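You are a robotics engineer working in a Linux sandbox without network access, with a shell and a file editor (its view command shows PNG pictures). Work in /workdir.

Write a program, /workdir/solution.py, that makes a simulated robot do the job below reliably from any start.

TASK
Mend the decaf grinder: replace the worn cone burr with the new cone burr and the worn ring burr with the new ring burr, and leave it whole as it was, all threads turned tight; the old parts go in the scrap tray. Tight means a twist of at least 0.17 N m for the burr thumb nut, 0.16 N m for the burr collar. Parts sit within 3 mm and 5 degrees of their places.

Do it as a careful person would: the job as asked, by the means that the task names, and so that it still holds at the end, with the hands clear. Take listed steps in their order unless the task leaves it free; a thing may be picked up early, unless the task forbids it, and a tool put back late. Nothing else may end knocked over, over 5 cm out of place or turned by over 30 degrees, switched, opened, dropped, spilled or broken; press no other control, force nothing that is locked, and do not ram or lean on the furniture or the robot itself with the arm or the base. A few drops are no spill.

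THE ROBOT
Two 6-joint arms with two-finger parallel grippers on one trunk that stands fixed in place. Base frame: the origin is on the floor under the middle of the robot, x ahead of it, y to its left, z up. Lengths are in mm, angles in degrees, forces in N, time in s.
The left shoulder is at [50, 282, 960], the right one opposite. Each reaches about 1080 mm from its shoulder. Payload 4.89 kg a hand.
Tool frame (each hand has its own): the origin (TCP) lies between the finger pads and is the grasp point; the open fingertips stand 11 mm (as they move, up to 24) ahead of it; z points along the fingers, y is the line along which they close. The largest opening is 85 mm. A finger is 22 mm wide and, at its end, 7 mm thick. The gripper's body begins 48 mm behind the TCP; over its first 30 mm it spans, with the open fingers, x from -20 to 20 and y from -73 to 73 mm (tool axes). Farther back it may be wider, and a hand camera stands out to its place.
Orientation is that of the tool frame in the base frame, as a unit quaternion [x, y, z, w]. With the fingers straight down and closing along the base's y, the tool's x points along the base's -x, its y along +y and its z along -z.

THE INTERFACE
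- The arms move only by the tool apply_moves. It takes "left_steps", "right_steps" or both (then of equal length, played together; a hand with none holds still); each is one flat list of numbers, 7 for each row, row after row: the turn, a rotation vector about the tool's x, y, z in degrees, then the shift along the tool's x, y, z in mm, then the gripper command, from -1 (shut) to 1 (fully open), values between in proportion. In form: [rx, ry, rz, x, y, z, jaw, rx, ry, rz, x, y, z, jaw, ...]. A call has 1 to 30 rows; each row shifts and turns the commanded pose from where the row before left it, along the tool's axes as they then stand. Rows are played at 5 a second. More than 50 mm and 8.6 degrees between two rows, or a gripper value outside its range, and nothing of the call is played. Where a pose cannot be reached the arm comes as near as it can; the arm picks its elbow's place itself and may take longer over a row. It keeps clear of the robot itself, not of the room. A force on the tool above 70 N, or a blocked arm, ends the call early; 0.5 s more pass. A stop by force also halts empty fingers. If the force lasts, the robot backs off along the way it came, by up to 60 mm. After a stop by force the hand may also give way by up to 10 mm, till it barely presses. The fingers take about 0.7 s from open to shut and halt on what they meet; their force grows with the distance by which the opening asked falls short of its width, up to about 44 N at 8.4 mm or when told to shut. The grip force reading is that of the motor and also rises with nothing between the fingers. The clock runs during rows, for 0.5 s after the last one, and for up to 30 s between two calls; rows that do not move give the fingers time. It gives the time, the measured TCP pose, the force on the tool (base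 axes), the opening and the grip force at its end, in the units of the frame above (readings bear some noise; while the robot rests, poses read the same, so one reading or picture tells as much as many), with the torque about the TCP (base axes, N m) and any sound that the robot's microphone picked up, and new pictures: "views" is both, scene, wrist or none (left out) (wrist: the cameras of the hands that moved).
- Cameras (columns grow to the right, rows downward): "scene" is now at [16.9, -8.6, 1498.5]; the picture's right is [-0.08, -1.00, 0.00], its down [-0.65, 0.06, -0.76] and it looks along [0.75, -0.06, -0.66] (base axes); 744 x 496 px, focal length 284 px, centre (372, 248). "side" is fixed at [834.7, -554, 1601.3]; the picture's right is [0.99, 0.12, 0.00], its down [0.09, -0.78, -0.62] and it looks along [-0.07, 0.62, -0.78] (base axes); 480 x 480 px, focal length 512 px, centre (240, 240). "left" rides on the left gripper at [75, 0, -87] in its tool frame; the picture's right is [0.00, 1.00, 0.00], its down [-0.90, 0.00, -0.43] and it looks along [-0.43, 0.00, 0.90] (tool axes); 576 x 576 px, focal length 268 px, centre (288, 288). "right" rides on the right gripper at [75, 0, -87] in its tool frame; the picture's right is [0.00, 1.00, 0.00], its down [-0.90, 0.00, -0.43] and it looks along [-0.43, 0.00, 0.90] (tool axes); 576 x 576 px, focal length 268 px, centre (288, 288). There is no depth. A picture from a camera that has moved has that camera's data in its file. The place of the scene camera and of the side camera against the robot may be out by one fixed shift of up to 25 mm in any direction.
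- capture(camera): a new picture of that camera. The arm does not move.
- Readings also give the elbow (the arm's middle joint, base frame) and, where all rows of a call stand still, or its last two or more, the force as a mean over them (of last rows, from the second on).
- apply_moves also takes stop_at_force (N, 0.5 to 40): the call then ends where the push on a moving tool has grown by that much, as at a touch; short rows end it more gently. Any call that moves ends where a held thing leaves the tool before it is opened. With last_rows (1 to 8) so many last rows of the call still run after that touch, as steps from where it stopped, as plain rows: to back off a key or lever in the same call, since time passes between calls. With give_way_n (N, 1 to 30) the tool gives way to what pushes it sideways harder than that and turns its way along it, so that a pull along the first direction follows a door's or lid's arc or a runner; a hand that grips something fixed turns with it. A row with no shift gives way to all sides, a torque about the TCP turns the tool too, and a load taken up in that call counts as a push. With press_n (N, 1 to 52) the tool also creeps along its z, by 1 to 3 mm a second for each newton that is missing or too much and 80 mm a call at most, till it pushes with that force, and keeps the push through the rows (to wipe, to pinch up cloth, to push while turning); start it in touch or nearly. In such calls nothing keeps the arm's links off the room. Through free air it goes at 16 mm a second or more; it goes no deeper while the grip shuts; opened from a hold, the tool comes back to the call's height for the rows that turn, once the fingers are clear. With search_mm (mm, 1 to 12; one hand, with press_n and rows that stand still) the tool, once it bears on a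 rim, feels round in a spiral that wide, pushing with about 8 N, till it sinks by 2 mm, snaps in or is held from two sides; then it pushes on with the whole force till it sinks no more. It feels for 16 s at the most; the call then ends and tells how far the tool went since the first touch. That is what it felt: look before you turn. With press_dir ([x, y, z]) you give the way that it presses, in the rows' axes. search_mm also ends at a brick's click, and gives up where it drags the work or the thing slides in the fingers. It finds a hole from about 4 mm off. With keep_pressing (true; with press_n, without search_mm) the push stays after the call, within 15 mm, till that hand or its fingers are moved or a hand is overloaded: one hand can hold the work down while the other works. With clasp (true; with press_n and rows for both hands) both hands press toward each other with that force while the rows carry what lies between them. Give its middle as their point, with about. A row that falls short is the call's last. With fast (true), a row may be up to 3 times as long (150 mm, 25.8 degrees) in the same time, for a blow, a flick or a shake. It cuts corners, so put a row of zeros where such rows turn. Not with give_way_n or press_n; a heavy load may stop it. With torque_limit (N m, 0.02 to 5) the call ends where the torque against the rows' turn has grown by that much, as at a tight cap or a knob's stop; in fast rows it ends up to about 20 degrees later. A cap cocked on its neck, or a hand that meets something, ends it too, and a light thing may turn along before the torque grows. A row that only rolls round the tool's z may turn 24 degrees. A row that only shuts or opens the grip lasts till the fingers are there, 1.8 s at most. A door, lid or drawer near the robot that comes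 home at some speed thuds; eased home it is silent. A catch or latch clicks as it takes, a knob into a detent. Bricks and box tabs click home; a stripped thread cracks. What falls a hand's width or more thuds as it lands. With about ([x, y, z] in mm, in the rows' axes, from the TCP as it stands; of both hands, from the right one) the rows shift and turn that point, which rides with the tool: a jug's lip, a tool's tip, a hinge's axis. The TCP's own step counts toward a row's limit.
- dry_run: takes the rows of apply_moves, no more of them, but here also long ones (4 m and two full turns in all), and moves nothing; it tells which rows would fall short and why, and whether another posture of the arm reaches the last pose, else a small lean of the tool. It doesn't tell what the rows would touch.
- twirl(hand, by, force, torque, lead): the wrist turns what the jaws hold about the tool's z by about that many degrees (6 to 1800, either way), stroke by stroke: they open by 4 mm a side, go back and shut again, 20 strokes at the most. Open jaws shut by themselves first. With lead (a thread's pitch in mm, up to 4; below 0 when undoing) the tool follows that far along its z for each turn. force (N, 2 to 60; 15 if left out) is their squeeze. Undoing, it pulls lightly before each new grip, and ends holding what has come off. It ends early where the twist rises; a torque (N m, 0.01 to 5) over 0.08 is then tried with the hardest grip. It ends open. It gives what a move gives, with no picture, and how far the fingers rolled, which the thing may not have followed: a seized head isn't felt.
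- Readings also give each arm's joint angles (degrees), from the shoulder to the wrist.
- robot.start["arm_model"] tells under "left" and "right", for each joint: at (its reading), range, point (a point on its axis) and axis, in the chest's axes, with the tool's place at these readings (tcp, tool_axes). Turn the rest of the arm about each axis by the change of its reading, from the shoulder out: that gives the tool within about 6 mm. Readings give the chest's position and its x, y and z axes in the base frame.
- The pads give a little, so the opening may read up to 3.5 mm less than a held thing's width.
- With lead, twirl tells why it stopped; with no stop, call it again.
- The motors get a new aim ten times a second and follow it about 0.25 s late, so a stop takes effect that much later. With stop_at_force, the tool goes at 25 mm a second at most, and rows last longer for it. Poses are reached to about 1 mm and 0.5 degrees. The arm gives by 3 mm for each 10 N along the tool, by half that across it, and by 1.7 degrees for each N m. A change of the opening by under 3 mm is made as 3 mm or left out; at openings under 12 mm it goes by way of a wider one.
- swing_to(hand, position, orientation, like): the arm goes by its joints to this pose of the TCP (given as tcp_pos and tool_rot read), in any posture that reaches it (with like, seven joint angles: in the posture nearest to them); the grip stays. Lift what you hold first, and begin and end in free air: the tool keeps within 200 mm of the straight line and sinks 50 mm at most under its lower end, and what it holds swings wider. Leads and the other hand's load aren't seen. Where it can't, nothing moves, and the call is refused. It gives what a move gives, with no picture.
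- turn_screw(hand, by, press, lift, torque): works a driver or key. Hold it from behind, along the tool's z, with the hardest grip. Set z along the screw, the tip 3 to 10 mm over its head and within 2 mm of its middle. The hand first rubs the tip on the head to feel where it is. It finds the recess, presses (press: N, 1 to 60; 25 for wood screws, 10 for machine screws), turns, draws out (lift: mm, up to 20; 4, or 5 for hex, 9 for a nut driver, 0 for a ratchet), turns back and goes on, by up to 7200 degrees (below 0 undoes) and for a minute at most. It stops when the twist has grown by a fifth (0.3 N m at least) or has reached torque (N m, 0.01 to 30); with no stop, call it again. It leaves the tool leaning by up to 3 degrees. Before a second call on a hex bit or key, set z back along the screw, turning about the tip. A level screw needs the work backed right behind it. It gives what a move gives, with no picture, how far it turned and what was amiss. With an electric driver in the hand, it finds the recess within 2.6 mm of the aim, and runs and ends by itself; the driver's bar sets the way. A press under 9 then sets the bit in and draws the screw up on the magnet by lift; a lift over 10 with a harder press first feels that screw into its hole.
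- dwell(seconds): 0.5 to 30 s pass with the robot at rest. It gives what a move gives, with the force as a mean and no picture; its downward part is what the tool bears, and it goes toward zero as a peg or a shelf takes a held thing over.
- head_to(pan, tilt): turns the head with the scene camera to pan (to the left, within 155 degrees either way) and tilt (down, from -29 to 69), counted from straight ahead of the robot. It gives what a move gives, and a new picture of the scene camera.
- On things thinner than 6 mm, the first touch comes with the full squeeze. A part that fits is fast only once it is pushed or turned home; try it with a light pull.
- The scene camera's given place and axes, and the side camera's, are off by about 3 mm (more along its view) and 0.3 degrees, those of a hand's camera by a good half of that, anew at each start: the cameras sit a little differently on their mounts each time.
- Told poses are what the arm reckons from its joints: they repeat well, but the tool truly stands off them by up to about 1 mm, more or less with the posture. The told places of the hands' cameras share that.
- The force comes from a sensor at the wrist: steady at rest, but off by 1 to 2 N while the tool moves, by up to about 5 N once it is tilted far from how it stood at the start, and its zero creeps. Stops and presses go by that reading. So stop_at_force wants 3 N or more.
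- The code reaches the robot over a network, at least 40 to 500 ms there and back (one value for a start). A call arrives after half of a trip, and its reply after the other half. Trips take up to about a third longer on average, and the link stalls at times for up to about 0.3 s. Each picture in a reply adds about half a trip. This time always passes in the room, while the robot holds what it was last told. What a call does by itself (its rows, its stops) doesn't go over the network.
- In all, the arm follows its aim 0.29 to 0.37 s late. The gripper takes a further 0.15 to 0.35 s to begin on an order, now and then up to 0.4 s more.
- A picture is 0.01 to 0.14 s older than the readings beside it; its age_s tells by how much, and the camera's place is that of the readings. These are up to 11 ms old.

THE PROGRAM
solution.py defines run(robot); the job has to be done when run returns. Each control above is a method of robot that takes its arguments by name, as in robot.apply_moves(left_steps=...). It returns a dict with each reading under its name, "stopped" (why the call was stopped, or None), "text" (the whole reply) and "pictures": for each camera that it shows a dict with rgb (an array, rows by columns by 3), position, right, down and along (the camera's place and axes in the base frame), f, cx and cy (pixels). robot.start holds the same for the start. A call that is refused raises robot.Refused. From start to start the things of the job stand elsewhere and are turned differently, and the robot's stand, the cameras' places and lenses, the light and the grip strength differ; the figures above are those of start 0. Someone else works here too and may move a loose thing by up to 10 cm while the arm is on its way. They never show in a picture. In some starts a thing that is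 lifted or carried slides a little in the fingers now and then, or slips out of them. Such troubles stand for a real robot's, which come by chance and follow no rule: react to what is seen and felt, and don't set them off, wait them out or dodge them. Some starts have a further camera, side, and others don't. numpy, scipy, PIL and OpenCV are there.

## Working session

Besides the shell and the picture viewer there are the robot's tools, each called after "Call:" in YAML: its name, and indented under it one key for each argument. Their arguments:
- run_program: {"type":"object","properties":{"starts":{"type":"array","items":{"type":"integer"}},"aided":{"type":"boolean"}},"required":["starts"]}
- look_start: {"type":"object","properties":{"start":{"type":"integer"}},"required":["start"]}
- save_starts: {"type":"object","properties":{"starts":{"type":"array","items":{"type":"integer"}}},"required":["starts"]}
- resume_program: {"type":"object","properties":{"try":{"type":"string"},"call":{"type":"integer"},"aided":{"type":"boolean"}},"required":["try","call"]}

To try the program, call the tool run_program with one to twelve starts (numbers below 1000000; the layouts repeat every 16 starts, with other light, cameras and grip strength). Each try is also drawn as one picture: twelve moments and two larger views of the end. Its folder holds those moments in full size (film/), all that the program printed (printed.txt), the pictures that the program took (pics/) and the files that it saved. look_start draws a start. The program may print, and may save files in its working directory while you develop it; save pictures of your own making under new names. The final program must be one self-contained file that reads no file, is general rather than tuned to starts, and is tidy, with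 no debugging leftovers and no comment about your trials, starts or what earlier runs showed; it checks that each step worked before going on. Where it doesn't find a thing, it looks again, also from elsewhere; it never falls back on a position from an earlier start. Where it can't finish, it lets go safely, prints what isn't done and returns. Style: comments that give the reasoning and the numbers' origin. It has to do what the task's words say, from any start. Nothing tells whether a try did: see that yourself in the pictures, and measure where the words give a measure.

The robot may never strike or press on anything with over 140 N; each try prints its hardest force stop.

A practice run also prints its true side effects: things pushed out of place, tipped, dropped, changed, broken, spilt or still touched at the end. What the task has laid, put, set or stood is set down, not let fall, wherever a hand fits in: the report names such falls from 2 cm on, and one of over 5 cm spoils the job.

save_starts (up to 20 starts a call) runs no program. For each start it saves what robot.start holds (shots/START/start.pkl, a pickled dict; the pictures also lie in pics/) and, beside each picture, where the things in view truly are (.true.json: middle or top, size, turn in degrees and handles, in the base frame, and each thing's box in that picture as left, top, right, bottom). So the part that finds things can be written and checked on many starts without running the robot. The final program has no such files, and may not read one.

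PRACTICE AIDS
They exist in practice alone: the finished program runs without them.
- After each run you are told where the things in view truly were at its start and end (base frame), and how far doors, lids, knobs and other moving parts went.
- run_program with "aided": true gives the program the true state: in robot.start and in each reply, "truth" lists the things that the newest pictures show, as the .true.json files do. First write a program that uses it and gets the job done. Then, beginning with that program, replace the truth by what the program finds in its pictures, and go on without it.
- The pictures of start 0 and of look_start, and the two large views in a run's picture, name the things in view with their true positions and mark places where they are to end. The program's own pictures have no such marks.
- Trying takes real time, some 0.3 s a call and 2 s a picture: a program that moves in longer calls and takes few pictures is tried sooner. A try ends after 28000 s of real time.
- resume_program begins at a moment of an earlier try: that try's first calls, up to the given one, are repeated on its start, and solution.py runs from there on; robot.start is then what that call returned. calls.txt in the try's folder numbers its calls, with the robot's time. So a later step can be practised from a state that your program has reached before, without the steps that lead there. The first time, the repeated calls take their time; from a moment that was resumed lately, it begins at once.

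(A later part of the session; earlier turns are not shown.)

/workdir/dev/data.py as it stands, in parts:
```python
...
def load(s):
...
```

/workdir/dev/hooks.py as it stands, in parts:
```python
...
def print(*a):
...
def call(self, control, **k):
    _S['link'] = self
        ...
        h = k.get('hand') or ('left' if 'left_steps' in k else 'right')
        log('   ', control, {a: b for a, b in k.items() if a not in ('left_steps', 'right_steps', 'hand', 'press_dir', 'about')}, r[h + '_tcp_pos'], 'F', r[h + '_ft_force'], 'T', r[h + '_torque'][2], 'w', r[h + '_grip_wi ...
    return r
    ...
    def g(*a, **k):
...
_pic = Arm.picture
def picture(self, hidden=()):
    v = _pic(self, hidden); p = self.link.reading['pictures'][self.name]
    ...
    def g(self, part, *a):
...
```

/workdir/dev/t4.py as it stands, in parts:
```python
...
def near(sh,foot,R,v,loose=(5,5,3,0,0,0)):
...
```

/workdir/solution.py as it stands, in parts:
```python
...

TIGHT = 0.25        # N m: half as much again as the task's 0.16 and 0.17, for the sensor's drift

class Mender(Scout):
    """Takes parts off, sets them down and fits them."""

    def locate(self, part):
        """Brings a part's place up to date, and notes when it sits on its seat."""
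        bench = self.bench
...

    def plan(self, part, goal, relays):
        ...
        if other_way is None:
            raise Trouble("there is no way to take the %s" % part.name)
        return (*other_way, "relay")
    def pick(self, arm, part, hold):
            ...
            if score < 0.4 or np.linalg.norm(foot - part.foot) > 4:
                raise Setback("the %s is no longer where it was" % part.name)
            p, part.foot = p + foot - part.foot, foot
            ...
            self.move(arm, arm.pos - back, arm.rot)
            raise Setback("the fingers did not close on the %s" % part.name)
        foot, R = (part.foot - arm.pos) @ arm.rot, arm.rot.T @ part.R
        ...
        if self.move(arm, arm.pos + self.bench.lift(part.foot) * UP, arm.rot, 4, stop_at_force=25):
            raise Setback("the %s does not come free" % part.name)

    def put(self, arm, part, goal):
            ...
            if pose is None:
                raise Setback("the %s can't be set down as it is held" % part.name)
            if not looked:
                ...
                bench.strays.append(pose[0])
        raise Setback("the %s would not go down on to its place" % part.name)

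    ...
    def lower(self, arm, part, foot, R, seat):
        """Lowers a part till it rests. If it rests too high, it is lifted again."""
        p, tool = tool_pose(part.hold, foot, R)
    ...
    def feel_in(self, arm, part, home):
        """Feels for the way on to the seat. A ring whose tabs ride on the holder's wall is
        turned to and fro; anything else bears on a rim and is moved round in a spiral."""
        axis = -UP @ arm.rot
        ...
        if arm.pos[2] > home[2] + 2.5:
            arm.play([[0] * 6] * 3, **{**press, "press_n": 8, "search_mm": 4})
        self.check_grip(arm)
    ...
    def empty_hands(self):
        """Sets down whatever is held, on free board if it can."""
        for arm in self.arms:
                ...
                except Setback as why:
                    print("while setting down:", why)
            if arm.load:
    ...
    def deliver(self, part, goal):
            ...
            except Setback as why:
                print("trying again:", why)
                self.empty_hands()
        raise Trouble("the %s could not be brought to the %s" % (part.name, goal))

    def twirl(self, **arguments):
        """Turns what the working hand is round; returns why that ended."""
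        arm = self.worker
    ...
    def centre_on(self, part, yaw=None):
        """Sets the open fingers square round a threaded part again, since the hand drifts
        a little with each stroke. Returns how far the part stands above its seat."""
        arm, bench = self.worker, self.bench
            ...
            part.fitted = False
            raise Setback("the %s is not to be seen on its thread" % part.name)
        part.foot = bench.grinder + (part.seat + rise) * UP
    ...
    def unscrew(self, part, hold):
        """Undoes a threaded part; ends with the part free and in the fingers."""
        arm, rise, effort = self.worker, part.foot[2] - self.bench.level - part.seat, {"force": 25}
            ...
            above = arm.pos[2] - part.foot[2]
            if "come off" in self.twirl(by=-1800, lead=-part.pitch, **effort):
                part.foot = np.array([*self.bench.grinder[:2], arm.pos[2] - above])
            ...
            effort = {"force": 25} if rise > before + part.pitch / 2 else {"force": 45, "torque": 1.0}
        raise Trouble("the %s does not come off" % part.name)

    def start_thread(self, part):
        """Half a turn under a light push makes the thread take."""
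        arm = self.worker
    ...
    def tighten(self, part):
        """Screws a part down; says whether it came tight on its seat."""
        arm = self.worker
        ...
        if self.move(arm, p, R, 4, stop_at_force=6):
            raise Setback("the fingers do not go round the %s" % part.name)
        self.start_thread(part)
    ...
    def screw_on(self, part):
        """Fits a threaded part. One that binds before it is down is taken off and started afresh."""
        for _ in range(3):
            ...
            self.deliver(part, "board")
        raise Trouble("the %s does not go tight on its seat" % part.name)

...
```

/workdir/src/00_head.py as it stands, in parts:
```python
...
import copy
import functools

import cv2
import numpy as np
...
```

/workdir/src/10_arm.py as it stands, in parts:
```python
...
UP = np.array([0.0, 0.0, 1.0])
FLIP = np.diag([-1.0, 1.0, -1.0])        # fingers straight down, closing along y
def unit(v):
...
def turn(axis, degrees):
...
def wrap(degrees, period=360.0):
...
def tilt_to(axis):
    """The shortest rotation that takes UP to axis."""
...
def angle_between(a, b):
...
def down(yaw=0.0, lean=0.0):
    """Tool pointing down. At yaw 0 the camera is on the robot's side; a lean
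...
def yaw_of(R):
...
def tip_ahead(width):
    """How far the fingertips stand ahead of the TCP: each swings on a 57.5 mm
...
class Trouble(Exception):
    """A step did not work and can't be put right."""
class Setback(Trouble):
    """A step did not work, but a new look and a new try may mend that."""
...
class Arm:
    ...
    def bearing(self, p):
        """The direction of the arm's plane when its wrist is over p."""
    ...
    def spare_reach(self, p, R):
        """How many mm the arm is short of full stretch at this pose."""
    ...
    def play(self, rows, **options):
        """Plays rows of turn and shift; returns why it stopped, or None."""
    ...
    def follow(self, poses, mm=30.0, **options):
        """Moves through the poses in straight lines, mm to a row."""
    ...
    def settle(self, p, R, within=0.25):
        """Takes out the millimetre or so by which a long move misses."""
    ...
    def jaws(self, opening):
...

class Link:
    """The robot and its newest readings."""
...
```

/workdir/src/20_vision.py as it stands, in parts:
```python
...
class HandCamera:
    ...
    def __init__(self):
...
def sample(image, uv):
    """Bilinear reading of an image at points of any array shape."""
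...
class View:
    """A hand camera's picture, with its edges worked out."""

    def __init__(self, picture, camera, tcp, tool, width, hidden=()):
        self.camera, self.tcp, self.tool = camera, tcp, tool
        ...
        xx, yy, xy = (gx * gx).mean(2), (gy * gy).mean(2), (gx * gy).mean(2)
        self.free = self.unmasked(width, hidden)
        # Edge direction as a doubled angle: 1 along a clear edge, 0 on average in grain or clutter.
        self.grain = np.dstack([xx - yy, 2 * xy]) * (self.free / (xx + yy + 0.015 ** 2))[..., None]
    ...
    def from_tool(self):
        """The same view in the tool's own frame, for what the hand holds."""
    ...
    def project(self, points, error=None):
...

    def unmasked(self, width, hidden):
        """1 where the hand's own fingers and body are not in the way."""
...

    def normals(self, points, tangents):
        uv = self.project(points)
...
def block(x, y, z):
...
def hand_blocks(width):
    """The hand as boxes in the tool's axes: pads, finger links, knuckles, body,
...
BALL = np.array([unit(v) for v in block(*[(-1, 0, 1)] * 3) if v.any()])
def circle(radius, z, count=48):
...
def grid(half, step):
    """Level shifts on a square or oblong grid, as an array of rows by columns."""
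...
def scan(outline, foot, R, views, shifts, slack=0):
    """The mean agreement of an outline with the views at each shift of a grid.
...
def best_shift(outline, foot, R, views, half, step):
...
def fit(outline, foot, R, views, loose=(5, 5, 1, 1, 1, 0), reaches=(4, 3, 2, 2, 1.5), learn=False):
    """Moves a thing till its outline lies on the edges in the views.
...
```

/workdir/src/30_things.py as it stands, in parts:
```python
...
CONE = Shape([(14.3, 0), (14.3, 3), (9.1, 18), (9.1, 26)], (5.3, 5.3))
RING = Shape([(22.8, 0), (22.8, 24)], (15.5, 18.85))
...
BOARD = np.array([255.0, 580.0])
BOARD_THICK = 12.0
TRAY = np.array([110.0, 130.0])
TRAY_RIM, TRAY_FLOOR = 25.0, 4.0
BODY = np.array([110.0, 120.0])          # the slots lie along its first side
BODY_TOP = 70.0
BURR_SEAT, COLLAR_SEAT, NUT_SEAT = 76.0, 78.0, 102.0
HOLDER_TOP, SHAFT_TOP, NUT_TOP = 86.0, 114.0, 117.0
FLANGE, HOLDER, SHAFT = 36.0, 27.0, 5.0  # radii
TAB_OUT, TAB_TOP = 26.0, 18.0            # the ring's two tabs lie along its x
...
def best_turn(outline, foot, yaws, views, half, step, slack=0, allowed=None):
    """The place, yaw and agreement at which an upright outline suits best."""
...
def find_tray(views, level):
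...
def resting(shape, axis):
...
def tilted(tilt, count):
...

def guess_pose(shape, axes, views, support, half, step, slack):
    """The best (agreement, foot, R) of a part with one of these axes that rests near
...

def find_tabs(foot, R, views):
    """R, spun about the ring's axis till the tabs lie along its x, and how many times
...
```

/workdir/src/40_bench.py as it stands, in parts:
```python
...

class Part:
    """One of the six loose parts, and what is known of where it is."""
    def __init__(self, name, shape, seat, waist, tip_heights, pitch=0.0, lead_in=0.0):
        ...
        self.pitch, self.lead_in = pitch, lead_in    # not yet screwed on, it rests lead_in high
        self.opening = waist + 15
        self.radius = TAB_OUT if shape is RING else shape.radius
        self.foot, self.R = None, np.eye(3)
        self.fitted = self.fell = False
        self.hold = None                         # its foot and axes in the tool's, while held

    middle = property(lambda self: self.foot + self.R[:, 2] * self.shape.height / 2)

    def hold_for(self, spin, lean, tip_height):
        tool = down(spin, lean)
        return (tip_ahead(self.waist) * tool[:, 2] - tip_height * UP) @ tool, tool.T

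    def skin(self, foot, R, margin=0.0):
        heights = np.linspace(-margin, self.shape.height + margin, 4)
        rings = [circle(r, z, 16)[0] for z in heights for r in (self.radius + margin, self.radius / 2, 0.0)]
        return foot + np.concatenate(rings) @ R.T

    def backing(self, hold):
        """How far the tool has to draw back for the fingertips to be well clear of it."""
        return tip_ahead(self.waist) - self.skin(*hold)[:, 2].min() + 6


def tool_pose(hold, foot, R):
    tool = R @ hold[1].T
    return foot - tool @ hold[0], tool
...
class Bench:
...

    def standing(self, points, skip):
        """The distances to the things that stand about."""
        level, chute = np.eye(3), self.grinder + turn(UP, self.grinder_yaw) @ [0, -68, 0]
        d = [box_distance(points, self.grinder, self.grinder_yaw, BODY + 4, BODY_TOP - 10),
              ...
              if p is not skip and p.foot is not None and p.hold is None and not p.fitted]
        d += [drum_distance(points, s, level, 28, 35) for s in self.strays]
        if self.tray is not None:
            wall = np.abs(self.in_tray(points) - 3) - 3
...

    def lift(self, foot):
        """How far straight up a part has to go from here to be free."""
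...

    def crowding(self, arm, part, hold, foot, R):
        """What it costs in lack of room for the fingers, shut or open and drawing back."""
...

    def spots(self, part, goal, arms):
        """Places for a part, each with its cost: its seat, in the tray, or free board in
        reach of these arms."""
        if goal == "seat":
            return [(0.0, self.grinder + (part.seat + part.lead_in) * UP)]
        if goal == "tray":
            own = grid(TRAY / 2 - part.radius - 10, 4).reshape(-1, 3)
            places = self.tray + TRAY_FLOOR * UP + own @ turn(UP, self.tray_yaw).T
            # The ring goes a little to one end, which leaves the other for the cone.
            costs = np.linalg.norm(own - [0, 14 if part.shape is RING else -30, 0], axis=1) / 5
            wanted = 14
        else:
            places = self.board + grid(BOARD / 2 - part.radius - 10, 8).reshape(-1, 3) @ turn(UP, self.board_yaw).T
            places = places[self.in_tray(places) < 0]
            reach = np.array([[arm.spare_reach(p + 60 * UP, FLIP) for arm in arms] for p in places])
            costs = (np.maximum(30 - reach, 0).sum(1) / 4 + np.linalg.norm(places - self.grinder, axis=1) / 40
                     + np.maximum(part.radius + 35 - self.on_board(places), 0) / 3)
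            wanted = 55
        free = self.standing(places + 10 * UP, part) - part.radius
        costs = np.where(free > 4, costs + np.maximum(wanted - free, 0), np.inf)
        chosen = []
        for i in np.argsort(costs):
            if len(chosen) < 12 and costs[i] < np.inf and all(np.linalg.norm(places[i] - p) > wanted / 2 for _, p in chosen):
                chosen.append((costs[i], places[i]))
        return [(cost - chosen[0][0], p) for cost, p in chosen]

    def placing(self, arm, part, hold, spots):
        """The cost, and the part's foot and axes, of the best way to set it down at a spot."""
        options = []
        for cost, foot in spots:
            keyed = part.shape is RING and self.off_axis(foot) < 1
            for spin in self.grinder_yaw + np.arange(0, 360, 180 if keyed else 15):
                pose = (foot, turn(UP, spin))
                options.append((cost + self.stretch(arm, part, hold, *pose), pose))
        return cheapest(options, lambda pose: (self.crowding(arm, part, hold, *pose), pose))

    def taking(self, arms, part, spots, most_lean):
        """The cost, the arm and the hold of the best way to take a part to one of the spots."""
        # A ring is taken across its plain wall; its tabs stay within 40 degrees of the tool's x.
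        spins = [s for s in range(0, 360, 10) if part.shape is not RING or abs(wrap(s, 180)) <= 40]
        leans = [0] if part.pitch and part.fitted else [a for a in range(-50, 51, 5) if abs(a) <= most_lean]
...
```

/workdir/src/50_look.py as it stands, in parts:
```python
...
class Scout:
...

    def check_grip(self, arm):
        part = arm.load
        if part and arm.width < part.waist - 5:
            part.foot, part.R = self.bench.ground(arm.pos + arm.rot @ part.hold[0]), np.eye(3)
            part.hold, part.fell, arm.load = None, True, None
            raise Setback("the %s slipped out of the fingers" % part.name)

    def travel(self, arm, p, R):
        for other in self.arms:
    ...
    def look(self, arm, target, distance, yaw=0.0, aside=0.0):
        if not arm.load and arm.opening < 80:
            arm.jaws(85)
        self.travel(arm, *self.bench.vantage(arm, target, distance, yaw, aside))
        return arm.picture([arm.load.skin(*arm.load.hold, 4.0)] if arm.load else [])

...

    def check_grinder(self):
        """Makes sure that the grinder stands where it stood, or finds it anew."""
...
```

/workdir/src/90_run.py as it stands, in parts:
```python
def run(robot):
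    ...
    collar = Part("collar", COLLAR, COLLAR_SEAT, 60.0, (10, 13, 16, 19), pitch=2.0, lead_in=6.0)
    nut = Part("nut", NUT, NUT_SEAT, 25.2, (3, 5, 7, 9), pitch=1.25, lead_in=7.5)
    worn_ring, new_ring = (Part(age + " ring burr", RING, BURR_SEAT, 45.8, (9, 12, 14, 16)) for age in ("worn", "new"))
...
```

View /tmp/a.png

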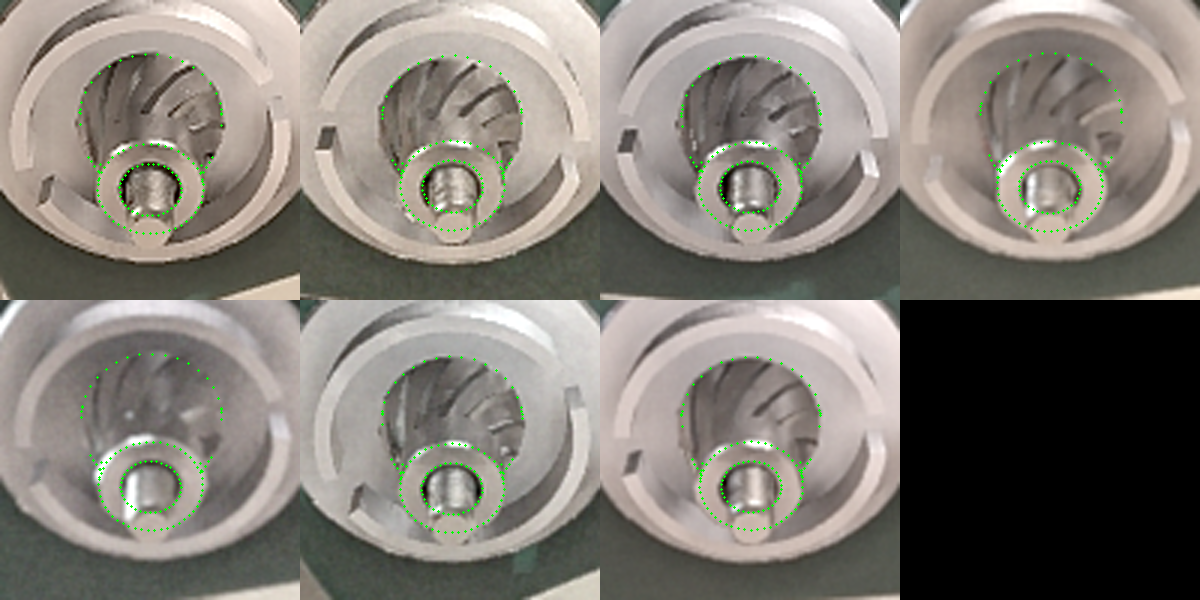

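```bash
cd /workdir && mkdir -p backup && cp -r src backup/src_014 && cp dev/hooks.py backup/hooks_014.py && python - <<'EOF'
import re
def sub(f,a,b,n=1):
    s=open(f).read(); assert s.count(a)>=1,(f,a); open(f,'w').write(s.replace(a,b,n))
def between(f,a,b,new):
    s=open(f).read(); i=s.index(a); j=s.index(b,i) if b else len(s); open(f,'w').write(s[:i]+new+s[j:])

# ---- arm
f='src/10_arm.py'
between(f,'    def picture(self, hidden=()):','class Link','''    def picture(self):
        picture = self.link.call("capture", camera=self.name)["pictures"][self.name]
        return View(picture, self.camera, self.pos, self.rot, self.width)


''')
# ---- vision
f='src/20_vision.py'
sub(f,'def __init__(self, picture, camera, tcp, tool, width, hidden=()):','def __init__(self, picture, camera, tcp, tool, width):')
sub(f,'''        self.free = self.unmasked(width, hidden)
''','''        hand = [*hand_blocks(width)[:6], block((-33, 33), (-30, 30), (-64, -65))]
        self.free = self.unmasked([tcp + corners @ tool.T for corners in hand])
''')
between(f,'    def unmasked(self, width, hidden):','    def normals','''    def unmasked(self, solids):
        """1 where none of these solids, each given by its corners, is in the way."""
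        free = np.ones(self.rgb.shape[:2], np.float32)
        free[:2], free[-2:], free[:, :2], free[:, -2:] = 0, 0, 0, 0
        for corners in solids:
            cv2.fillConvexPoly(free, cv2.convexHull(np.round(self.project(corners)).astype(np.int32)), 0)
        return cv2.erode(free, np.ones((5, 5), np.uint8))

    def behind(self, solids):
        """The same view, for things that these solids would hide."""
        other = copy.copy(self)
        other.free = self.free * self.unmasked(solids)
        other.grain = self.grain * other.free[..., None]
        return other

    def shows(self, point):
        return sample(self.free, self.project(point[None]))[0] > 0.5

''')
f='src/30_things.py'
between(f,'def guess_pose(','def find_tabs','''def lay(shape, support, R):
    """The foot of a part with these axes that rests on the point support."""
    return support + resting(shape, R[:, 2]) * UP - R[:, 2] * shape.height / 2


def guess_poses(shape, axes, views, support, half, step):
    """For each axis, the (agreement, foot, R) of a part that rests near support; the best
    first. They count by the two views that show it best: it may be hidden in others."""
    guesses, shifts = [], grid(half, step)
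    views = [v for v in views if any(v.shows(p) for p in support + shape.height / 2 * UP + half * BALL * [1, 1, 0])]
    for axis in axes if views else ():
        R = tilt_to(axis)
        foot = lay(shape, support, R)
        scores = np.sort([scan(shape.outline, foot, R, [v], shifts, 1) for v in views], axis=0)
        score = ndimage.gaussian_filter(scores[-2:].mean(0), 0.5)
        at = np.unravel_index(score.argmax(), score.shape)
        guesses.append((float(score[at]), foot + shifts[at], R))
    return sorted(guesses, key=lambda g: -g[0])


''')
# ---- bench
f='src/40_bench.py'
between(f,'        self.opening = waist + 15','    def skin','''        self.radius = TAB_OUT if shape is RING else shape.radius
        # The tilts at which it can rest: upright, on its side (the cone on both rims), upside down.
        self.stances = (0.0, 102.7 if shape is CONE else 90.0, 180.0)
        self.foot, self.R = None, np.eye(3)
        self.fitted = self.tumbled = False       # tumbled: it may lie any way up
        self.hold = None                         # its foot and axes in the tool's, while held

    middle = property(lambda self: self.foot + self.R[:, 2] * self.shape.height / 2)
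    tilt = property(lambda self: angle_between(self.R[:, 2], UP))
    widest = property(lambda self: self.waist if self.tilt < 50 else 2 * self.radius)
    opening = property(lambda self: self.widest + 15)

    def hold_for(self, spin, lean, tip_height):
        """The hold with the tool turned thus against the part. From below, the tips' height
        counts from its top; from the side, they reach 5 mm past its axis."""
        tool, tip = down(spin, lean), tip_height * UP
        if abs(lean) >= 180 - STEEPEST:
            tip = self.shape.height * UP - tip
        elif abs(lean) > STEEPEST:
            tip = tip + 11 * UP + 5 * tool[:, 2]
        return (tip_ahead(self.waist) * tool[:, 2] - tip) @ tool, tool.T

''')
sub(f,'''class Part:''','''STEEPEST = 66.0     # degrees from upright: tilted further, the hand's body would meet the table


class Part:''')
sub(f,'''        d += [drum_distance(points, s, level, 28, 35) for s in self.strays]
''','')
sub(f,'''        level, chute = np.eye(3), self.grinder''','''        chute = self.grinder''')
sub(f,'''    def standing(self, points, skip):''','''    def past_grinder(self, views, height):
        """The views, blind where the grinder's body and head hide what rests at this height."""
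        if height > self.level + BODY_TOP / 2:
            return views
        body = block(*np.outer(BODY / 2 - 3, (-1, 1)), (45, BODY_TOP - 3)) @ turn(UP, self.grinder_yaw).T
        head = np.concatenate([circle(FLANGE, BODY_TOP)[0], circle(RING.radius, NUT_TOP)[0]])
        return [view.behind([self.grinder + body, self.grinder + head]) for view in views]

    def standing(self, points, skip):''')
between(f,'    def lift(self, foot):','    def crowding','''    def lift(self, part, foot, R):
        """How far straight up a part has to go from this pose to be free."""
        middle = foot + R[:, 2] * part.shape.height / 2
        top = NUT_TOP + 2 if self.off_axis(middle) < FLANGE else TRAY_RIM + 10 if self.in_tray(middle) > 0 else 15
        return max(self.level + top - middle[2] + resting(part.shape, R[:, 2]), 8.0)

    def stretch(self, arm, part, hold, foot, R):
        """What it costs in reach, tilt and roll to hold a part at this pose."""
        p, tool = tool_pose(hold, foot, R)
        tilt = angle_between(tool[:, 2], -UP)
        if tilt > STEEPEST:
            return np.inf
        reach = min(arm.spare_reach(q, tool) for q in (p, p + self.lift(part, foot, R) * UP, p - 25 * tool[:, 2]))
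        roll = abs(arm.roll(p, tool))
        return np.inf if reach < 0.5 or roll > 155 else max(0, 12 - reach) + roll / 30 + tilt / 4

''')
between(f,'    def spots(self, part, goal, arms):',None,'''    def spots(self, part, goal, arms):
        """Places for a part, each with its cost: its seat, in the tray, or free board in
        reach of these arms."""
        if goal == "seat":
            return [(0.0, self.grinder + (part.seat + part.lead_in) * UP)]
        if goal == "tray":
            own = grid(TRAY / 2 - part.radius - 10, 4).reshape(-1, 3)
            places = self.tray + TRAY_FLOOR * UP + own @ turn(UP, self.tray_yaw).T
            # The ring goes a little to one end, which leaves the other for the cone.
            costs = np.linalg.norm(own - [0, 14 if part.shape is RING else -30, 0], axis=1) / 5
            wanted = 14
        else:
            places = self.board + grid(BOARD / 2 - part.radius - 10, 8).reshape(-1, 3) @ turn(UP, self.board_yaw).T
            places = places[self.in_tray(places) < 0]
            reach = np.array([[arm.spare_reach(p + 75 * UP, FLIP) for arm in arms] for p in places])
            costs = ((np.maximum(30 - reach, 0) / 4 + 2 * np.maximum(5 - reach, 0)).sum(1)
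                     + np.linalg.norm(places - self.grinder, axis=1) / 40
                     + np.maximum(part.radius + 35 - self.on_board(places), 0) / 3)
            wanted = 55
        free = np.min([self.standing(places + 10 * UP, part)]
                      + [np.linalg.norm(places - s, axis=1) - 25 for s in self.strays], axis=0) - part.radius
        costs = np.where(free > 4, costs + np.maximum(wanted - free, 0), np.inf)
        chosen = []
        for i in np.argsort(costs)[:np.isfinite(costs).sum()]:
            if len(chosen) < 12 and all(np.linalg.norm(places[i] - p) > wanted / 2 for _, p in chosen):
                chosen.append((costs[i], places[i]))
        return [(cost - chosen[0][0], p) for cost, p in chosen]

    def placing(self, arm, part, hold, spots, stance):
        """The cost, and the part's foot and axes, of the best way to set it down at a spot."""
        # It is tipped about the closing line, to the side that leaves the tool steeper.
        tipped = min((turn(hold[1][1], s * stance) for s in (1, -1)), key=lambda R: R[2] @ hold[1][2])
        options = []
        for cost, spot in spots:
            keyed = part.shape is RING and self.off_axis(spot) < 1
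            for spin in self.grinder_yaw + np.arange(0, 360, 180 if keyed else 15):
                R = turn(UP, spin) @ tipped
                pose = (lay(part.shape, spot, R), R)
                # A part on its side is stood up from its top end, so that should not point away.
                options.append((cost + 10 * max(R[0, 2], 0) + self.stretch(arm, part, hold, *pose), pose))
        return cheapest(options, lambda pose: (self.crowding(arm, part, hold, *pose), pose))

    def taking(self, arms, part, spots, stance, most_lean):
        """The cost of the best way to take a part to one of the spots; its arm, hold and last pose."""
        # A ring is taken across its plain wall; its tabs stay within 40 degrees of the tool's x.
        tabbed = part.shape is RING and part.tilt < 50
        spins = [s for s in range(0, 360, 10) if not tabbed or abs(wrap(s, 180)) <= 40]
        leans = [a for a in range(-180, 180, 5) if abs(abs(a) - stance) <= most_lean]
        heights = part.tip_heights
        if part.pitch and part.fitted:
            leans, heights = [0] * (0 in leans), heights[:1]
        options, placings = [], {}
        for arm, spin, lean in itertools.product(arms, spins, leans):
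            hold = part.hold_for(spin, lean, heights[0])
            cost = abs(abs(lean) - stance) / 2 + self.stretch(arm, part, hold, part.foot, part.R)
            options += [(cost + h - heights[0], (arm, spin, lean, h)) for h in heights]

        def further(choice):
            arm, spin, lean, height = choice
            hold = part.hold_for(spin, lean, height)
            key = (arm, spin % 180 if tabbed and len(spots) == 1 else 0, lean, height)
            cost = self.crowding(arm, part, hold, part.foot, part.R)
            if cost == np.inf:
                return cost, None
            if key not in placings:
                placings[key] = self.placing(arm, part, hold, spots, stance)
            return cost + placings[key][0], (arm, hold, placings[key][1])

        return cheapest(options, further)
''')
sub('src/00_head.py','import functools\n','import functools\nimport itertools\n')

# ---- look
f='src/50_look.py'
between(f,'    def check_grip(self, arm):','    def travel','''    def check_grip(self, arm):
        part = arm.load
        if part and arm.width < part.waist - 5:
            part.foot, part.R = self.bench.ground(arm.pos + arm.rot @ part.hold[0]), np.eye(3)
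            part.hold, part.tumbled, arm.load = None, True, None
            raise Setback("the %s slipped out of the fingers" % part.name)

''')
sub(f,'''        if not arm.load and arm.opening < 80:''','''        if arm.opening < 80:''')
sub(f,'''        return arm.picture([arm.load.skin(*arm.load.hold, 4.0)] if arm.load else [])''','''        return arm.picture()''')
between(f,'    def check_grinder(self):',None,'''    def check_grinder(self, closely=False):
        """Makes sure that the grinder stands where it stood, or finds it anew."""
        bench, arm, level = self.bench, self.worker, np.eye(3)
        view = self.look(arm, bench.grinder + BURR_SEAT * UP, 85, 0, 30)
        foot, score = best_shift(self.flange_outline, bench.grinder, level, [view], 5, 0.25)
        if score > 0.5 and bench.off_axis(foot) < 0.9 and not closely:
            return
        if score <= 0.5 or bench.off_axis(foot) > 4:
            views = [self.look(arm, bench.grinder + BURR_SEAT * UP, 170, yaw, 50) for yaw in (-50, 50)]
            foot, score = best_shift(self.flange_outline, bench.grinder, level, views, 120, 1.0)
            if score < 0.4:
                raise Setback("the grinder is not to be seen")
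            self.set_grinder(foot)
        views = [view] + [self.look(arm, foot + BURR_SEAT * UP, 85, yaw, 50) for yaw in (-90, 90)]
        self.set_grinder(fit(self.flange_outline, foot, level, views, (3, 3, 0, 0, 0, 0))[0])
        self.measure_yaw(views)

    def check_tray(self):
        """Makes sure that the tray stands where it stood, or finds it anew with what is in it."""
        bench = self.bench
        views = bench.past_grinder([self.look(self.arm_for(bench.tray), bench.tray, 130, 0, 30)], bench.level)
        tray, yaw, score = best_turn(tray_outline, bench.tray, bench.tray_yaw + np.arange(-3, 4), views, 6, 0.75)
        if score < 0.6:
            tray, yaw, score = find_tray(self.sweep(), bench.level)
            if score < 0.5:
                raise Setback("the scrap tray is not to be seen")
            for part in bench.parts:
                if part.foot is not None and bench.in_tray(part.middle) > 0:
                    part.foot = tray + turn(UP, yaw - bench.tray_yaw) @ (part.foot - bench.tray)
        bench.tray, bench.tray_yaw = tray, yaw

    def is_bare(self, part, spot):
        """Whether nothing has been moved on to this spot of the board; notes it if so."""
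        bench = self.bench
        views = bench.past_grinder([self.look(self.arm_for(spot), spot, 130, 0, 30)], bench.level)
        places = bench.ground(spot + grid(70, 2.0)) + 13 * UP
        busy = busy_places(views, places, 2.0)
        busy[(np.linalg.norm((places - spot)[..., :2], axis=-1) > part.radius + 25)
             | (bench.standing(places, None) < 25) | (bench.on_board(places) < 15)] = 0
        if busy.max() < 0.35:
            return True
        bench.strays.append(bench.ground(places[np.unravel_index(busy.argmax(), busy.shape)]))
        return False

    def ways_to_lie(self, part, near, wide):
        """Sets of axes that a part may have within wide of here, each with the point that it
        would rest on; likeliest first. It can be tipped only where it has something to lean on."""
        bench = self.bench
        about = near + np.concatenate([[0 * UP], circle(wide, 0.0, 12)[0]])
        supports = [near + (z - near[2]) * UP for z in dict.fromkeys(bench.ground(about)[:, 2])]
        for support in supports:
            yield [UP] + ([-UP] + tilted(part.stances[1], 24) if part.tumbled else []), support
        if len(supports) > 1 or part.tumbled:
            tilts = range(16, 180 if part.tumbled else 40, 16)
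            for support in supports if part.tumbled else [min(supports, key=lambda s: s[2])]:
                yield [axis for tilt in tilts for axis in tilted(tilt, int(36 * np.sin(np.radians(tilt))) + 4)], support
        if part.tumbled and bench.off_axis(near) < FLANGE + 10:
            for height in np.arange(BURR_SEAT, SHAFT_TOP + 1, 4):
                axes = [axis for tilt in range(0, 181, 20) for axis in tilted(tilt, int(18 * np.sin(np.radians(tilt))) + 1)]
                yield axes, near + (bench.level + height - near[2]) * UP

    def inspect(self, part, near):
        """Looks for a part close to this place, from three sides; says whether it is there."""
        bench, shape, arm = self.bench, part.shape, self.arm_for(near)
        target = near + max(bench.ground(near)[2] + shape.height / 2 - near[2], 0) * UP
        seen = [self.look(arm, target, 60, yaw) for yaw in (-70, 0, 70)]
        best = (0.0, None, None, seen)
        for axes, support in self.ways_to_lie(part, near, part.radius + 15):
            views = bench.past_grinder(seen, support[2])
            for _, foot, R in guess_poses(shape, axes, views, support, 22, 0.8 if len(axes) == 1 else 1.0)[:4]:
                square = abs(R[2, 2]) > 0.999 and support[2] < bench.level + BURR_SEAT
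                loose = (3, 3, 0.5, 0, 0, 0) if square else (3, 3, 3, 8, 8, 8)
                foot, R, _ = fit(shape.outline, foot, R, views, loose, (5, 4, 3, 2, 1.5))
                score = best_shift(shape.outline, foot, R, views, 0, 1)[1] + 0.03 * square
                if self.is_free(part, foot, R):
                    best = max(best, (score, foot, R, views), key=lambda b: b[0])
            if best[0] > 0.68:
                break
        score, foot, R, views = best
        if score < 0.55:
            return False
        part.foot, part.R = foot, find_tabs(foot, R, views)[0] if shape is RING else R
        part.tumbled = part.tumbled and part.tilt > 1
        bench.strays = [s for s in bench.strays if np.linalg.norm(s - foot) > 45]
        return True

    def is_free(self, part, foot, R):
        """Whether a part could be at this pose: not in the place of another of its kind."""
        middle = foot + R[:, 2] * part.shape.height / 2
        return not any(np.linalg.norm(other.middle - middle) < part.shape.height / 2 for other in self.bench.parts
                       if other is not part and other.foot is not None)

    def candidates(self, part, views, last):
        """The places in these views that might be the part, likeliest first. Those are tried
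        that show edges, and those round its last place and round the grinder, which may hide it."""
        bench = self.bench
        past = bench.past_grinder(views, bench.level)
        places = bench.ground(bench.board + grid(BOARD / 2 + 100, 2.0) @ turn(UP, bench.board_yaw).T) + 13 * UP
        busy = busy_places(past, places, 2.0)
        busy[(bench.standing(places, part) < 8) | (bench.on_body(places) > -8)] = 0
        peaks = (busy == ndimage.maximum_filter(busy, 13)) & (busy > 0.2)
        tiles = [(place, 20) for place in places[peaks][np.argsort(-busy[peaks])[:12]]]
        tiles += [(at + shift, 32) for at in (bench.grinder, last) if at is not None for shift in grid(60, 60).reshape(-1, 3)]
        ranked = []
        for place, half in tiles:
            for axes, support in self.ways_to_lie(part, place, half + 12):
                if len(axes) > 50:
                    break
                for score, foot, R in guess_poses(part.shape, axes, past if support[2] < bench.level + 20 else views,
                                                  support, half, 1.5)[:2]:
                    middle = foot + R[:, 2] * part.shape.height / 2
                    borne = abs(bench.ground(middle)[2] - support[2]) <= BOARD_THICK + 1
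                    if borne and self.is_free(part, foot, R):
                        ranked.append((score, middle))
        ranked += [(0.45 + b / 4, place) for b, place in zip(busy[peaks], places[peaks])]
        if part.tumbled:
            ranked.append((0.6, bench.grinder + HOLDER_TOP * UP))
        chosen = []
        for _, place in sorted(ranked, key=lambda r: -r[0]):
            if all(np.linalg.norm((place - other)[:2]) > 18 for other in chosen):
                chosen.append(place)
        return chosen[:4]

    def search(self, part, views=None):
        """Finds a part anywhere on the board, looking from other places if need be."""
        last = None if part.foot is None else part.middle
        if part.tumbled:
            views = [self.look(self.arm_for(last), self.bench.ground(last), 150, yaw, 25) for yaw in (-70, 0, 70)]
        for back, yaw in [(0, 0)] * (1 + part.tumbled) + [(70, 60), (-70, -60)]:
            for place in self.candidates(part, views or self.sweep(back, yaw), last):
                try:
                    if self.inspect(part, place):
                        return
                except Setback as why:
                    print("passing over a place:", why)
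            views, part.tumbled = None, True
        raise Trouble("the %s was not found" % part.name)

    def gauge(self, part, view):
        """How far above its seat a part stands on the grinder's axis, and how well it shows."""
        seat, level = self.bench.grinder + part.seat * UP, np.eye(3)
        shifts = np.arange(-2, 16, 0.25)[:, None, None] * UP + np.arange(-1, 1.1, 0.5)[:, None] * view.tool[:, 1]
        score = scan(part.shape.outline, seat, level, [view], shifts)
        foot, _, _ = fit(part.shape.outline, seat + shifts.reshape(-1, 3)[score.argmax()], level, [view],
                         (0.2, 0.2, 3, 0, 0, 0), (2, 1.5, 1.5))
        return (foot - seat)[2], score.max()

    def has_crept(self, arm, part):
        """Sees whether the part has sagged or pivoted between the pads, and if so brings its
        hold up to date. One picture tells a sag to about 2 mm and a pivot to about 4 degrees."""
        view, (foot, R) = arm.picture().from_tool(), part.hold
        sags = np.arange(-2, 14, 0.5)[:, None, None] * unit(-arm.rot[2] * [1, 0, 1])
        shifts, pads = sags + np.arange(-1, 1.1, 0.5)[:, None] * [0, 1, 0], (tip_ahead(part.waist) - 5) * UP
        best = (-1.0, foot, R)
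        for pivot in range(-30, 31, 3):
            Q = turn([0, 1, 0], pivot)
            at = pads + Q @ (foot - pads)
            score = scan(part.shape.outline, at, Q @ R, [view], shifts).max(1) - 0.1 * (pivot != 0)
            best = max(best, (score.max(), at + sags[score.argmax(), 0], Q @ R), key=lambda b: b[0])
        crept = best[0] > 0.4 and (np.linalg.norm(best[1] - foot) > 2.4 or angle_between(best[2][:, 2], R[:, 2]) > 4)
        if crept:
            part.hold = best[1:]
        return crept
''')
EOF
cat > src/60_work.py <<'EOF'

# ---------------------------------------------------------------- the work

TIGHT = 0.25        # N m: half as much again as the task's 0.16 and 0.17, for the sensor's drift


class Mender(Scout):
    """Takes parts off, sets them down and fits them."""

    def locate(self, part):
        """Brings a part's place up to date, and notes when it sits on its seat."""
        bench = self.bench
        if part.fitted:
            return
        if part.tumbled or bench.off_axis(part.middle) > 3:
            if not self.inspect(part, part.middle):
                self.search(part)
            if bench.off_axis(part.middle) > 3 or part.tilt > 10:
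                return
        for yaw in (0, 70, -70):
            rise, score = self.gauge(part, self.look(self.worker, part.middle, 45, yaw))
            if score > 0.4 and rise < part.lead_in + 2.5:
                part.foot, part.R = bench.grinder + (part.seat + rise) * UP, turn(UP, bench.grinder_yaw)
                part.fitted, part.tumbled = True, False
                return
        part.tumbled = True
        self.search(part)

    def has_arrived(self, part, goal):
        bench = self.bench
        low = part.middle[2] < bench.level + part.radius + 10
        return {"seat": part.fitted, "tray": low and bench.in_tray(part.middle) > part.radius / 2,
                "board": low and part.tilt < 5 and bench.in_tray(part.middle) < 0}[goal]

    def spots(self, part, goal):
        return self.bench.spots(part, goal, self.arms if goal == "relay" else [self.worker])

    def plan(self, part, goal, relays):
        """The next stop, and the arm, hold and last pose that get the part there. Where no hand
        can both take it and bring it to its goal without much leaning, it goes by way of the
        board; each such trip can also turn a part that has fallen over by a quarter turn."""
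        bench = self.bench
        takers = [self.worker] if part.fitted else self.arms
        bringers = [self.worker] if goal == "seat" else takers
        direct, way = np.inf, None
        for stance in part.stances if goal == "tray" else (0,):
            direct, way = min((direct, way), bench.taking(bringers, part, self.spots(part, goal), stance,
                                                          25 if goal == "seat" else 40), key=lambda w: w[0])
        if direct < 30 + 30 * relays or goal == "board" and way:
            return (goal, *way)
        for stance in (0,) if way else part.stances:
            cost, other_way = bench.taking(takers, part, self.spots(part, "relay"), stance, STEEPEST)
            if other_way and cost + 15 <= direct:
                return ("relay", *other_way)
        if way is None:
            raise Trouble("there is no way to take the %s" % part.name)
        return (goal, *way)

    def pick(self, arm, part, hold):
        bench = self.bench
        p, tool = tool_pose(hold, part.foot, part.R)
        back = part.backing(hold) * tool[:, 2]
        self.travel(arm, p - back, tool)
        arm.jaws(part.opening)
        view = bench.past_grinder([arm.picture()], part.foot[2])[0]
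        if not part.fitted and np.mean([view.shows(q) for q in part.skin(part.foot, part.R)]) > 0.7:
            foot, score = best_shift(part.shape.outline, part.foot, part.R, [view], 6, 0.3)
            if score < 0.4 or np.linalg.norm(foot - part.foot) > 4:
                raise Setback("the %s is no longer where it was" % part.name)
            p, part.foot = p + foot - part.foot, foot
        arm.settle(p - back, tool, 0.6)
        blocked = self.move(arm, p, tool, 4, stop_at_force=6)
        if not blocked and part.fitted and part.pitch:
            self.unscrew(part)
        if blocked or not part.waist - 3 < arm.jaws(part.waist - 10) < part.widest + 3:
            arm.jaws(part.opening)
            self.move(arm, arm.pos - back, arm.rot)
            part.fitted = False
            raise Setback("the fingers did not close on the %s" % part.name)
        # The pads bring its axis into the plane midway between them.
        foot, R = (part.foot - arm.pos) @ arm.rot, arm.rot.T @ part.R
        axis = R[:, 2] * [1, 0, 1]
        part.hold = (foot * [1, 0, 1], turn(np.cross(R[:, 2], axis), angle_between(R[:, 2], axis)) @ R)
        part.fitted, arm.load = False, part
        if self.move(arm, arm.pos + bench.lift(part, part.foot, part.R) * UP, arm.rot, 4, stop_at_force=25):
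            raise Setback("the %s does not come free" % part.name)

    def put(self, arm, part, goal):
        bench = self.bench
        for _ in range(5):
            poses = (bench.placing(arm, part, part.hold, self.spots(part, goal), stance)[1]
                     for stance in ((0,) if goal == "seat" else part.stances))
            pose = next(filter(None, poses), None)
            if pose is None:
                raise Setback("the %s can't be set down as it is held" % part.name)
            p, tool = tool_pose(part.hold, *pose)
            self.travel(arm, p + bench.lift(part, *pose) * UP, tool)
            if self.has_crept(arm, part):
                continue
            if self.lower(arm, part, *pose, seat=goal == "seat"):
                self.release(arm)
                return
            if goal == "seat":
                break
            bench.strays.append(pose[0])
        raise Setback("the %s would not go down on to its place" % part.name)

    def lower(self, arm, part, foot, R, seat):
        """Lowers a part till it rests. If it rests too high, it is lifted again."""
        p, tool = tool_pose(part.hold, foot, R)
        above = p + self.bench.lift(part, foot, R) * UP
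        arm.settle(above, tool, 0.4 if seat else 1.0)
        touched = self.move(arm, p - 10 * UP, tool, 2, stop_at_force=4)
        if seat and touched and arm.pos[2] > p[2] + 2.5:
            self.feel_in(arm, part, p)
        # An unseen sag makes it rest up to 4 mm early; a burr that has missed rests 10 early or more.
        if touched and arm.pos[2] < p[2] + 6:
            return True
        self.move(arm, np.array([*arm.pos[:2], above[2] + 5]), tool, 5)
        return False

    def feel_in(self, arm, part, home):
        """Feels for the way on to the seat. A ring whose tabs ride on the holder's wall is
        turned to and fro; anything else bears on a rim and is moved round in a spiral."""
        axis = -UP @ arm.rot
        press = {"press_n": 5, "press_dir": axis.tolist()}
        if part.shape is RING and 6 < arm.pos[2] - home[2] < HOLDER_TOP - BURR_SEAT + 4:
            for degrees in (4, -8, 12, -16):
                rows = [[*(axis * np.sign(degrees)), 0, 0, 0]] * abs(degrees)
                arm.play(rows, about=part.hold[0].tolist(), torque_limit=0.15, **press)
                if arm.pos[2] < home[2] + 2.5:
                    break
        if arm.pos[2] > home[2] + 2.5:
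            arm.play([[0] * 6] * 3, **{**press, "press_n": 8, "search_mm": 4})
        self.check_grip(arm)

    def release(self, arm):
        part, hold = arm.load, arm.load.hold
        part.foot, part.R = arm.pos + arm.rot @ hold[0], arm.rot @ hold[1]
        part.hold, arm.load = None, None
        part.tumbled = part.tumbled or part.tilt > 20
        arm.jaws(part.opening)
        self.move(arm, arm.pos - part.backing(hold) * arm.rot[:, 2], arm.rot, 10)

    def empty_hands(self):
        """Sets down whatever is held, on free board if it can."""
        for arm in self.arms:
            for _ in range(2):
                try:
                    if arm.load:
                        self.put(arm, arm.load, "board")
                except Setback as why:
                    print("while setting down:", why)
            if arm.load:
                arm.load.tumbled = True
                arm.follow([(arm.pos - (arm.pos[2] - self.bench.level) * UP, arm.rot)], 3, stop_at_force=4)
                self.release(arm)

    def deliver(self, part, goal):
        """Brings a part to its "seat", into the "tray" or on to the "board", and sees it there."""
        relays = 0
        for _ in range(20):
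            try:
                if goal == "tray":
                    self.check_tray()
                if goal == "seat" or part.fitted:
                    self.check_grinder(closely=goal == "seat" and part.shape is RING and self.bench.off_axis(part.foot) > 3)
                self.locate(part)
                if self.has_arrived(part, goal):
                    return
                for _ in range(3):
                    stop, arm, hold, pose = self.plan(part, goal, relays)
                    if stop in ("seat", "tray") or self.is_bare(part, pose[0]):
                        break
                self.pick(arm, part, hold)
                self.put(arm, part, stop)
                relays += stop == "relay"
            except Setback as why:
                print("trying again:", why)
                self.empty_hands()
        raise Trouble("the %s could not be brought to the %s" % (part.name, goal))

    def twirl(self, **arguments):
        """Turns what the working hand is round; returns why that ended."""
        arm = self.worker
        stopped = self.link.call("twirl", hand=arm.name, **arguments)["stopped"] or ""
        arm.opening = arm.width
        return stopped

    def centre_on(self, part, roll=None):
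        """Sets the open fingers square round a threaded part again, since the hand drifts
        a little with each stroke. Returns how far the part stands above its seat."""
        arm, bench = self.worker, self.bench
        arm.jaws(part.opening)
        rise, score = self.gauge(part, arm.picture())
        if score < 0.35:
            self.move(arm, arm.pos + (part.shape.height + 10) * UP, arm.rot, 5)
            part.fitted = False
            raise Setback("the %s is not to be seen on its thread" % part.name)
        part.foot = bench.grinder + (part.seat + rise) * UP
        p = part.foot + (part.tip_heights[0] + tip_ahead(part.waist)) * UP
        R = down(yaw_of(arm.rot) if roll is None else arm.bearing(p) + roll)
        arm.follow([(p, R)])
        arm.settle(p, R, 0.5)
        return rise

    def unscrew(self, part):
        """Undoes a threaded part; ends with the part free and in the fingers."""
        arm, rise, effort = self.worker, part.foot[2] - self.bench.level - part.seat, {"force": 25}
        for _ in range(12):
            above = arm.pos[2] - part.foot[2]
            if "come off" in self.twirl(by=-1800, lead=-part.pitch, **effort):
                part.foot = np.array([*self.bench.grinder[:2], arm.pos[2] - above])
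                return
            before, rise = rise, self.centre_on(part)
            effort = {"force": 25} if rise > before + part.pitch / 2 else {"force": 45, "torque": 1.0}
        raise Trouble("the %s does not come off" % part.name)

    def start_thread(self, part):
        """Half a turn under a light push makes the thread take."""
        arm = self.worker
        self.centre_on(part, 90)
        arm.jaws(part.waist - 10)
        arm.play([[0] * 6] * 3, press_n=5)
        arm.play([[0, 0, 20, 0, 0, 0]] * 9, press_n=5, torque_limit=0.15)

    def run_down(self, part):
        """Spins a part down its thread till it is about a millimetre above its seat, or binds."""
        self.start_thread(part)
        rise = self.centre_on(part)
        for _ in range(10):
            if rise < 1.3:
                return
            way = min(rise - 0.9, 5 * part.pitch)
            bound = "torque" in self.twirl(by=360 * way / part.pitch, force=25, lead=part.pitch, torque=0.1)
            before, rise = rise, self.centre_on(part)
            if bound:
                return
            if rise > max(before - part.pitch / 2, part.lead_in - 2):
                self.start_thread(part)
                rise = self.centre_on(part)

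    def nip_up(self, part):
        """Turns a part home; says whether the wrist read the full twist with the hand at rest.
        On its seat the twist grows by some 0.2 N m a degree and a stop comes 0.3 s late, so
        this goes at 6 degrees a second, and last by single degrees."""
        arm = self.worker
        for _ in range(10):
            self.centre_on(part, 45)
            zero = arm.twist
            arm.jaws(part.waist - 10)
            if arm.play([[0, 0, 1.2, 0, 0, 0]] * 75, torque_limit=0.1):
                for _ in range(12):
                    arm.play([[0, 0, 0.75, 0, 0, 0]] + [[0] * 6] * 2)
                    if arm.twist - zero >= TIGHT:
                        return True
        return False

    def tighten(self, part):
        """Screws a part down; says whether it came tight on its seat."""
        arm = self.worker
        p = part.foot + (part.tip_heights[0] + tip_ahead(part.waist)) * UP
        R = down(arm.bearing(p) + 90)
        self.travel(arm, p + (part.shape.height + 5) * UP, R)
        arm.jaws(part.opening)
        arm.settle(p + (part.shape.height + 5) * UP, R, 0.6)
        if self.move(arm, p, R, 4, stop_at_force=6):
            raise Setback("the fingers do not go round the %s" % part.name)
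        self.run_down(part)
        tight = self.nip_up(part)
        rise = self.centre_on(part)
        self.move(arm, arm.pos + (part.shape.height + 5) * UP, arm.rot, 10)
        return tight and rise < 2.0

    def screw_on(self, part):
        """Fits a threaded part. One that binds before it is down is taken off and started afresh."""
        for _ in range(3):
            self.deliver(part, "seat")
            try:
                if self.tighten(part):
                    return
            except Setback as why:
                print("trying again:", why)
            self.deliver(part, "board")
        raise Trouble("the %s does not go tight on its seat" % part.name)
EOF
sed -i 's/(3, 5, 7, 9), pitch=1.25/(3, 5, 7, 9, 11), pitch=1.25/' src/90_run.py
./build.sh && echo ok
```

```text
ok
```

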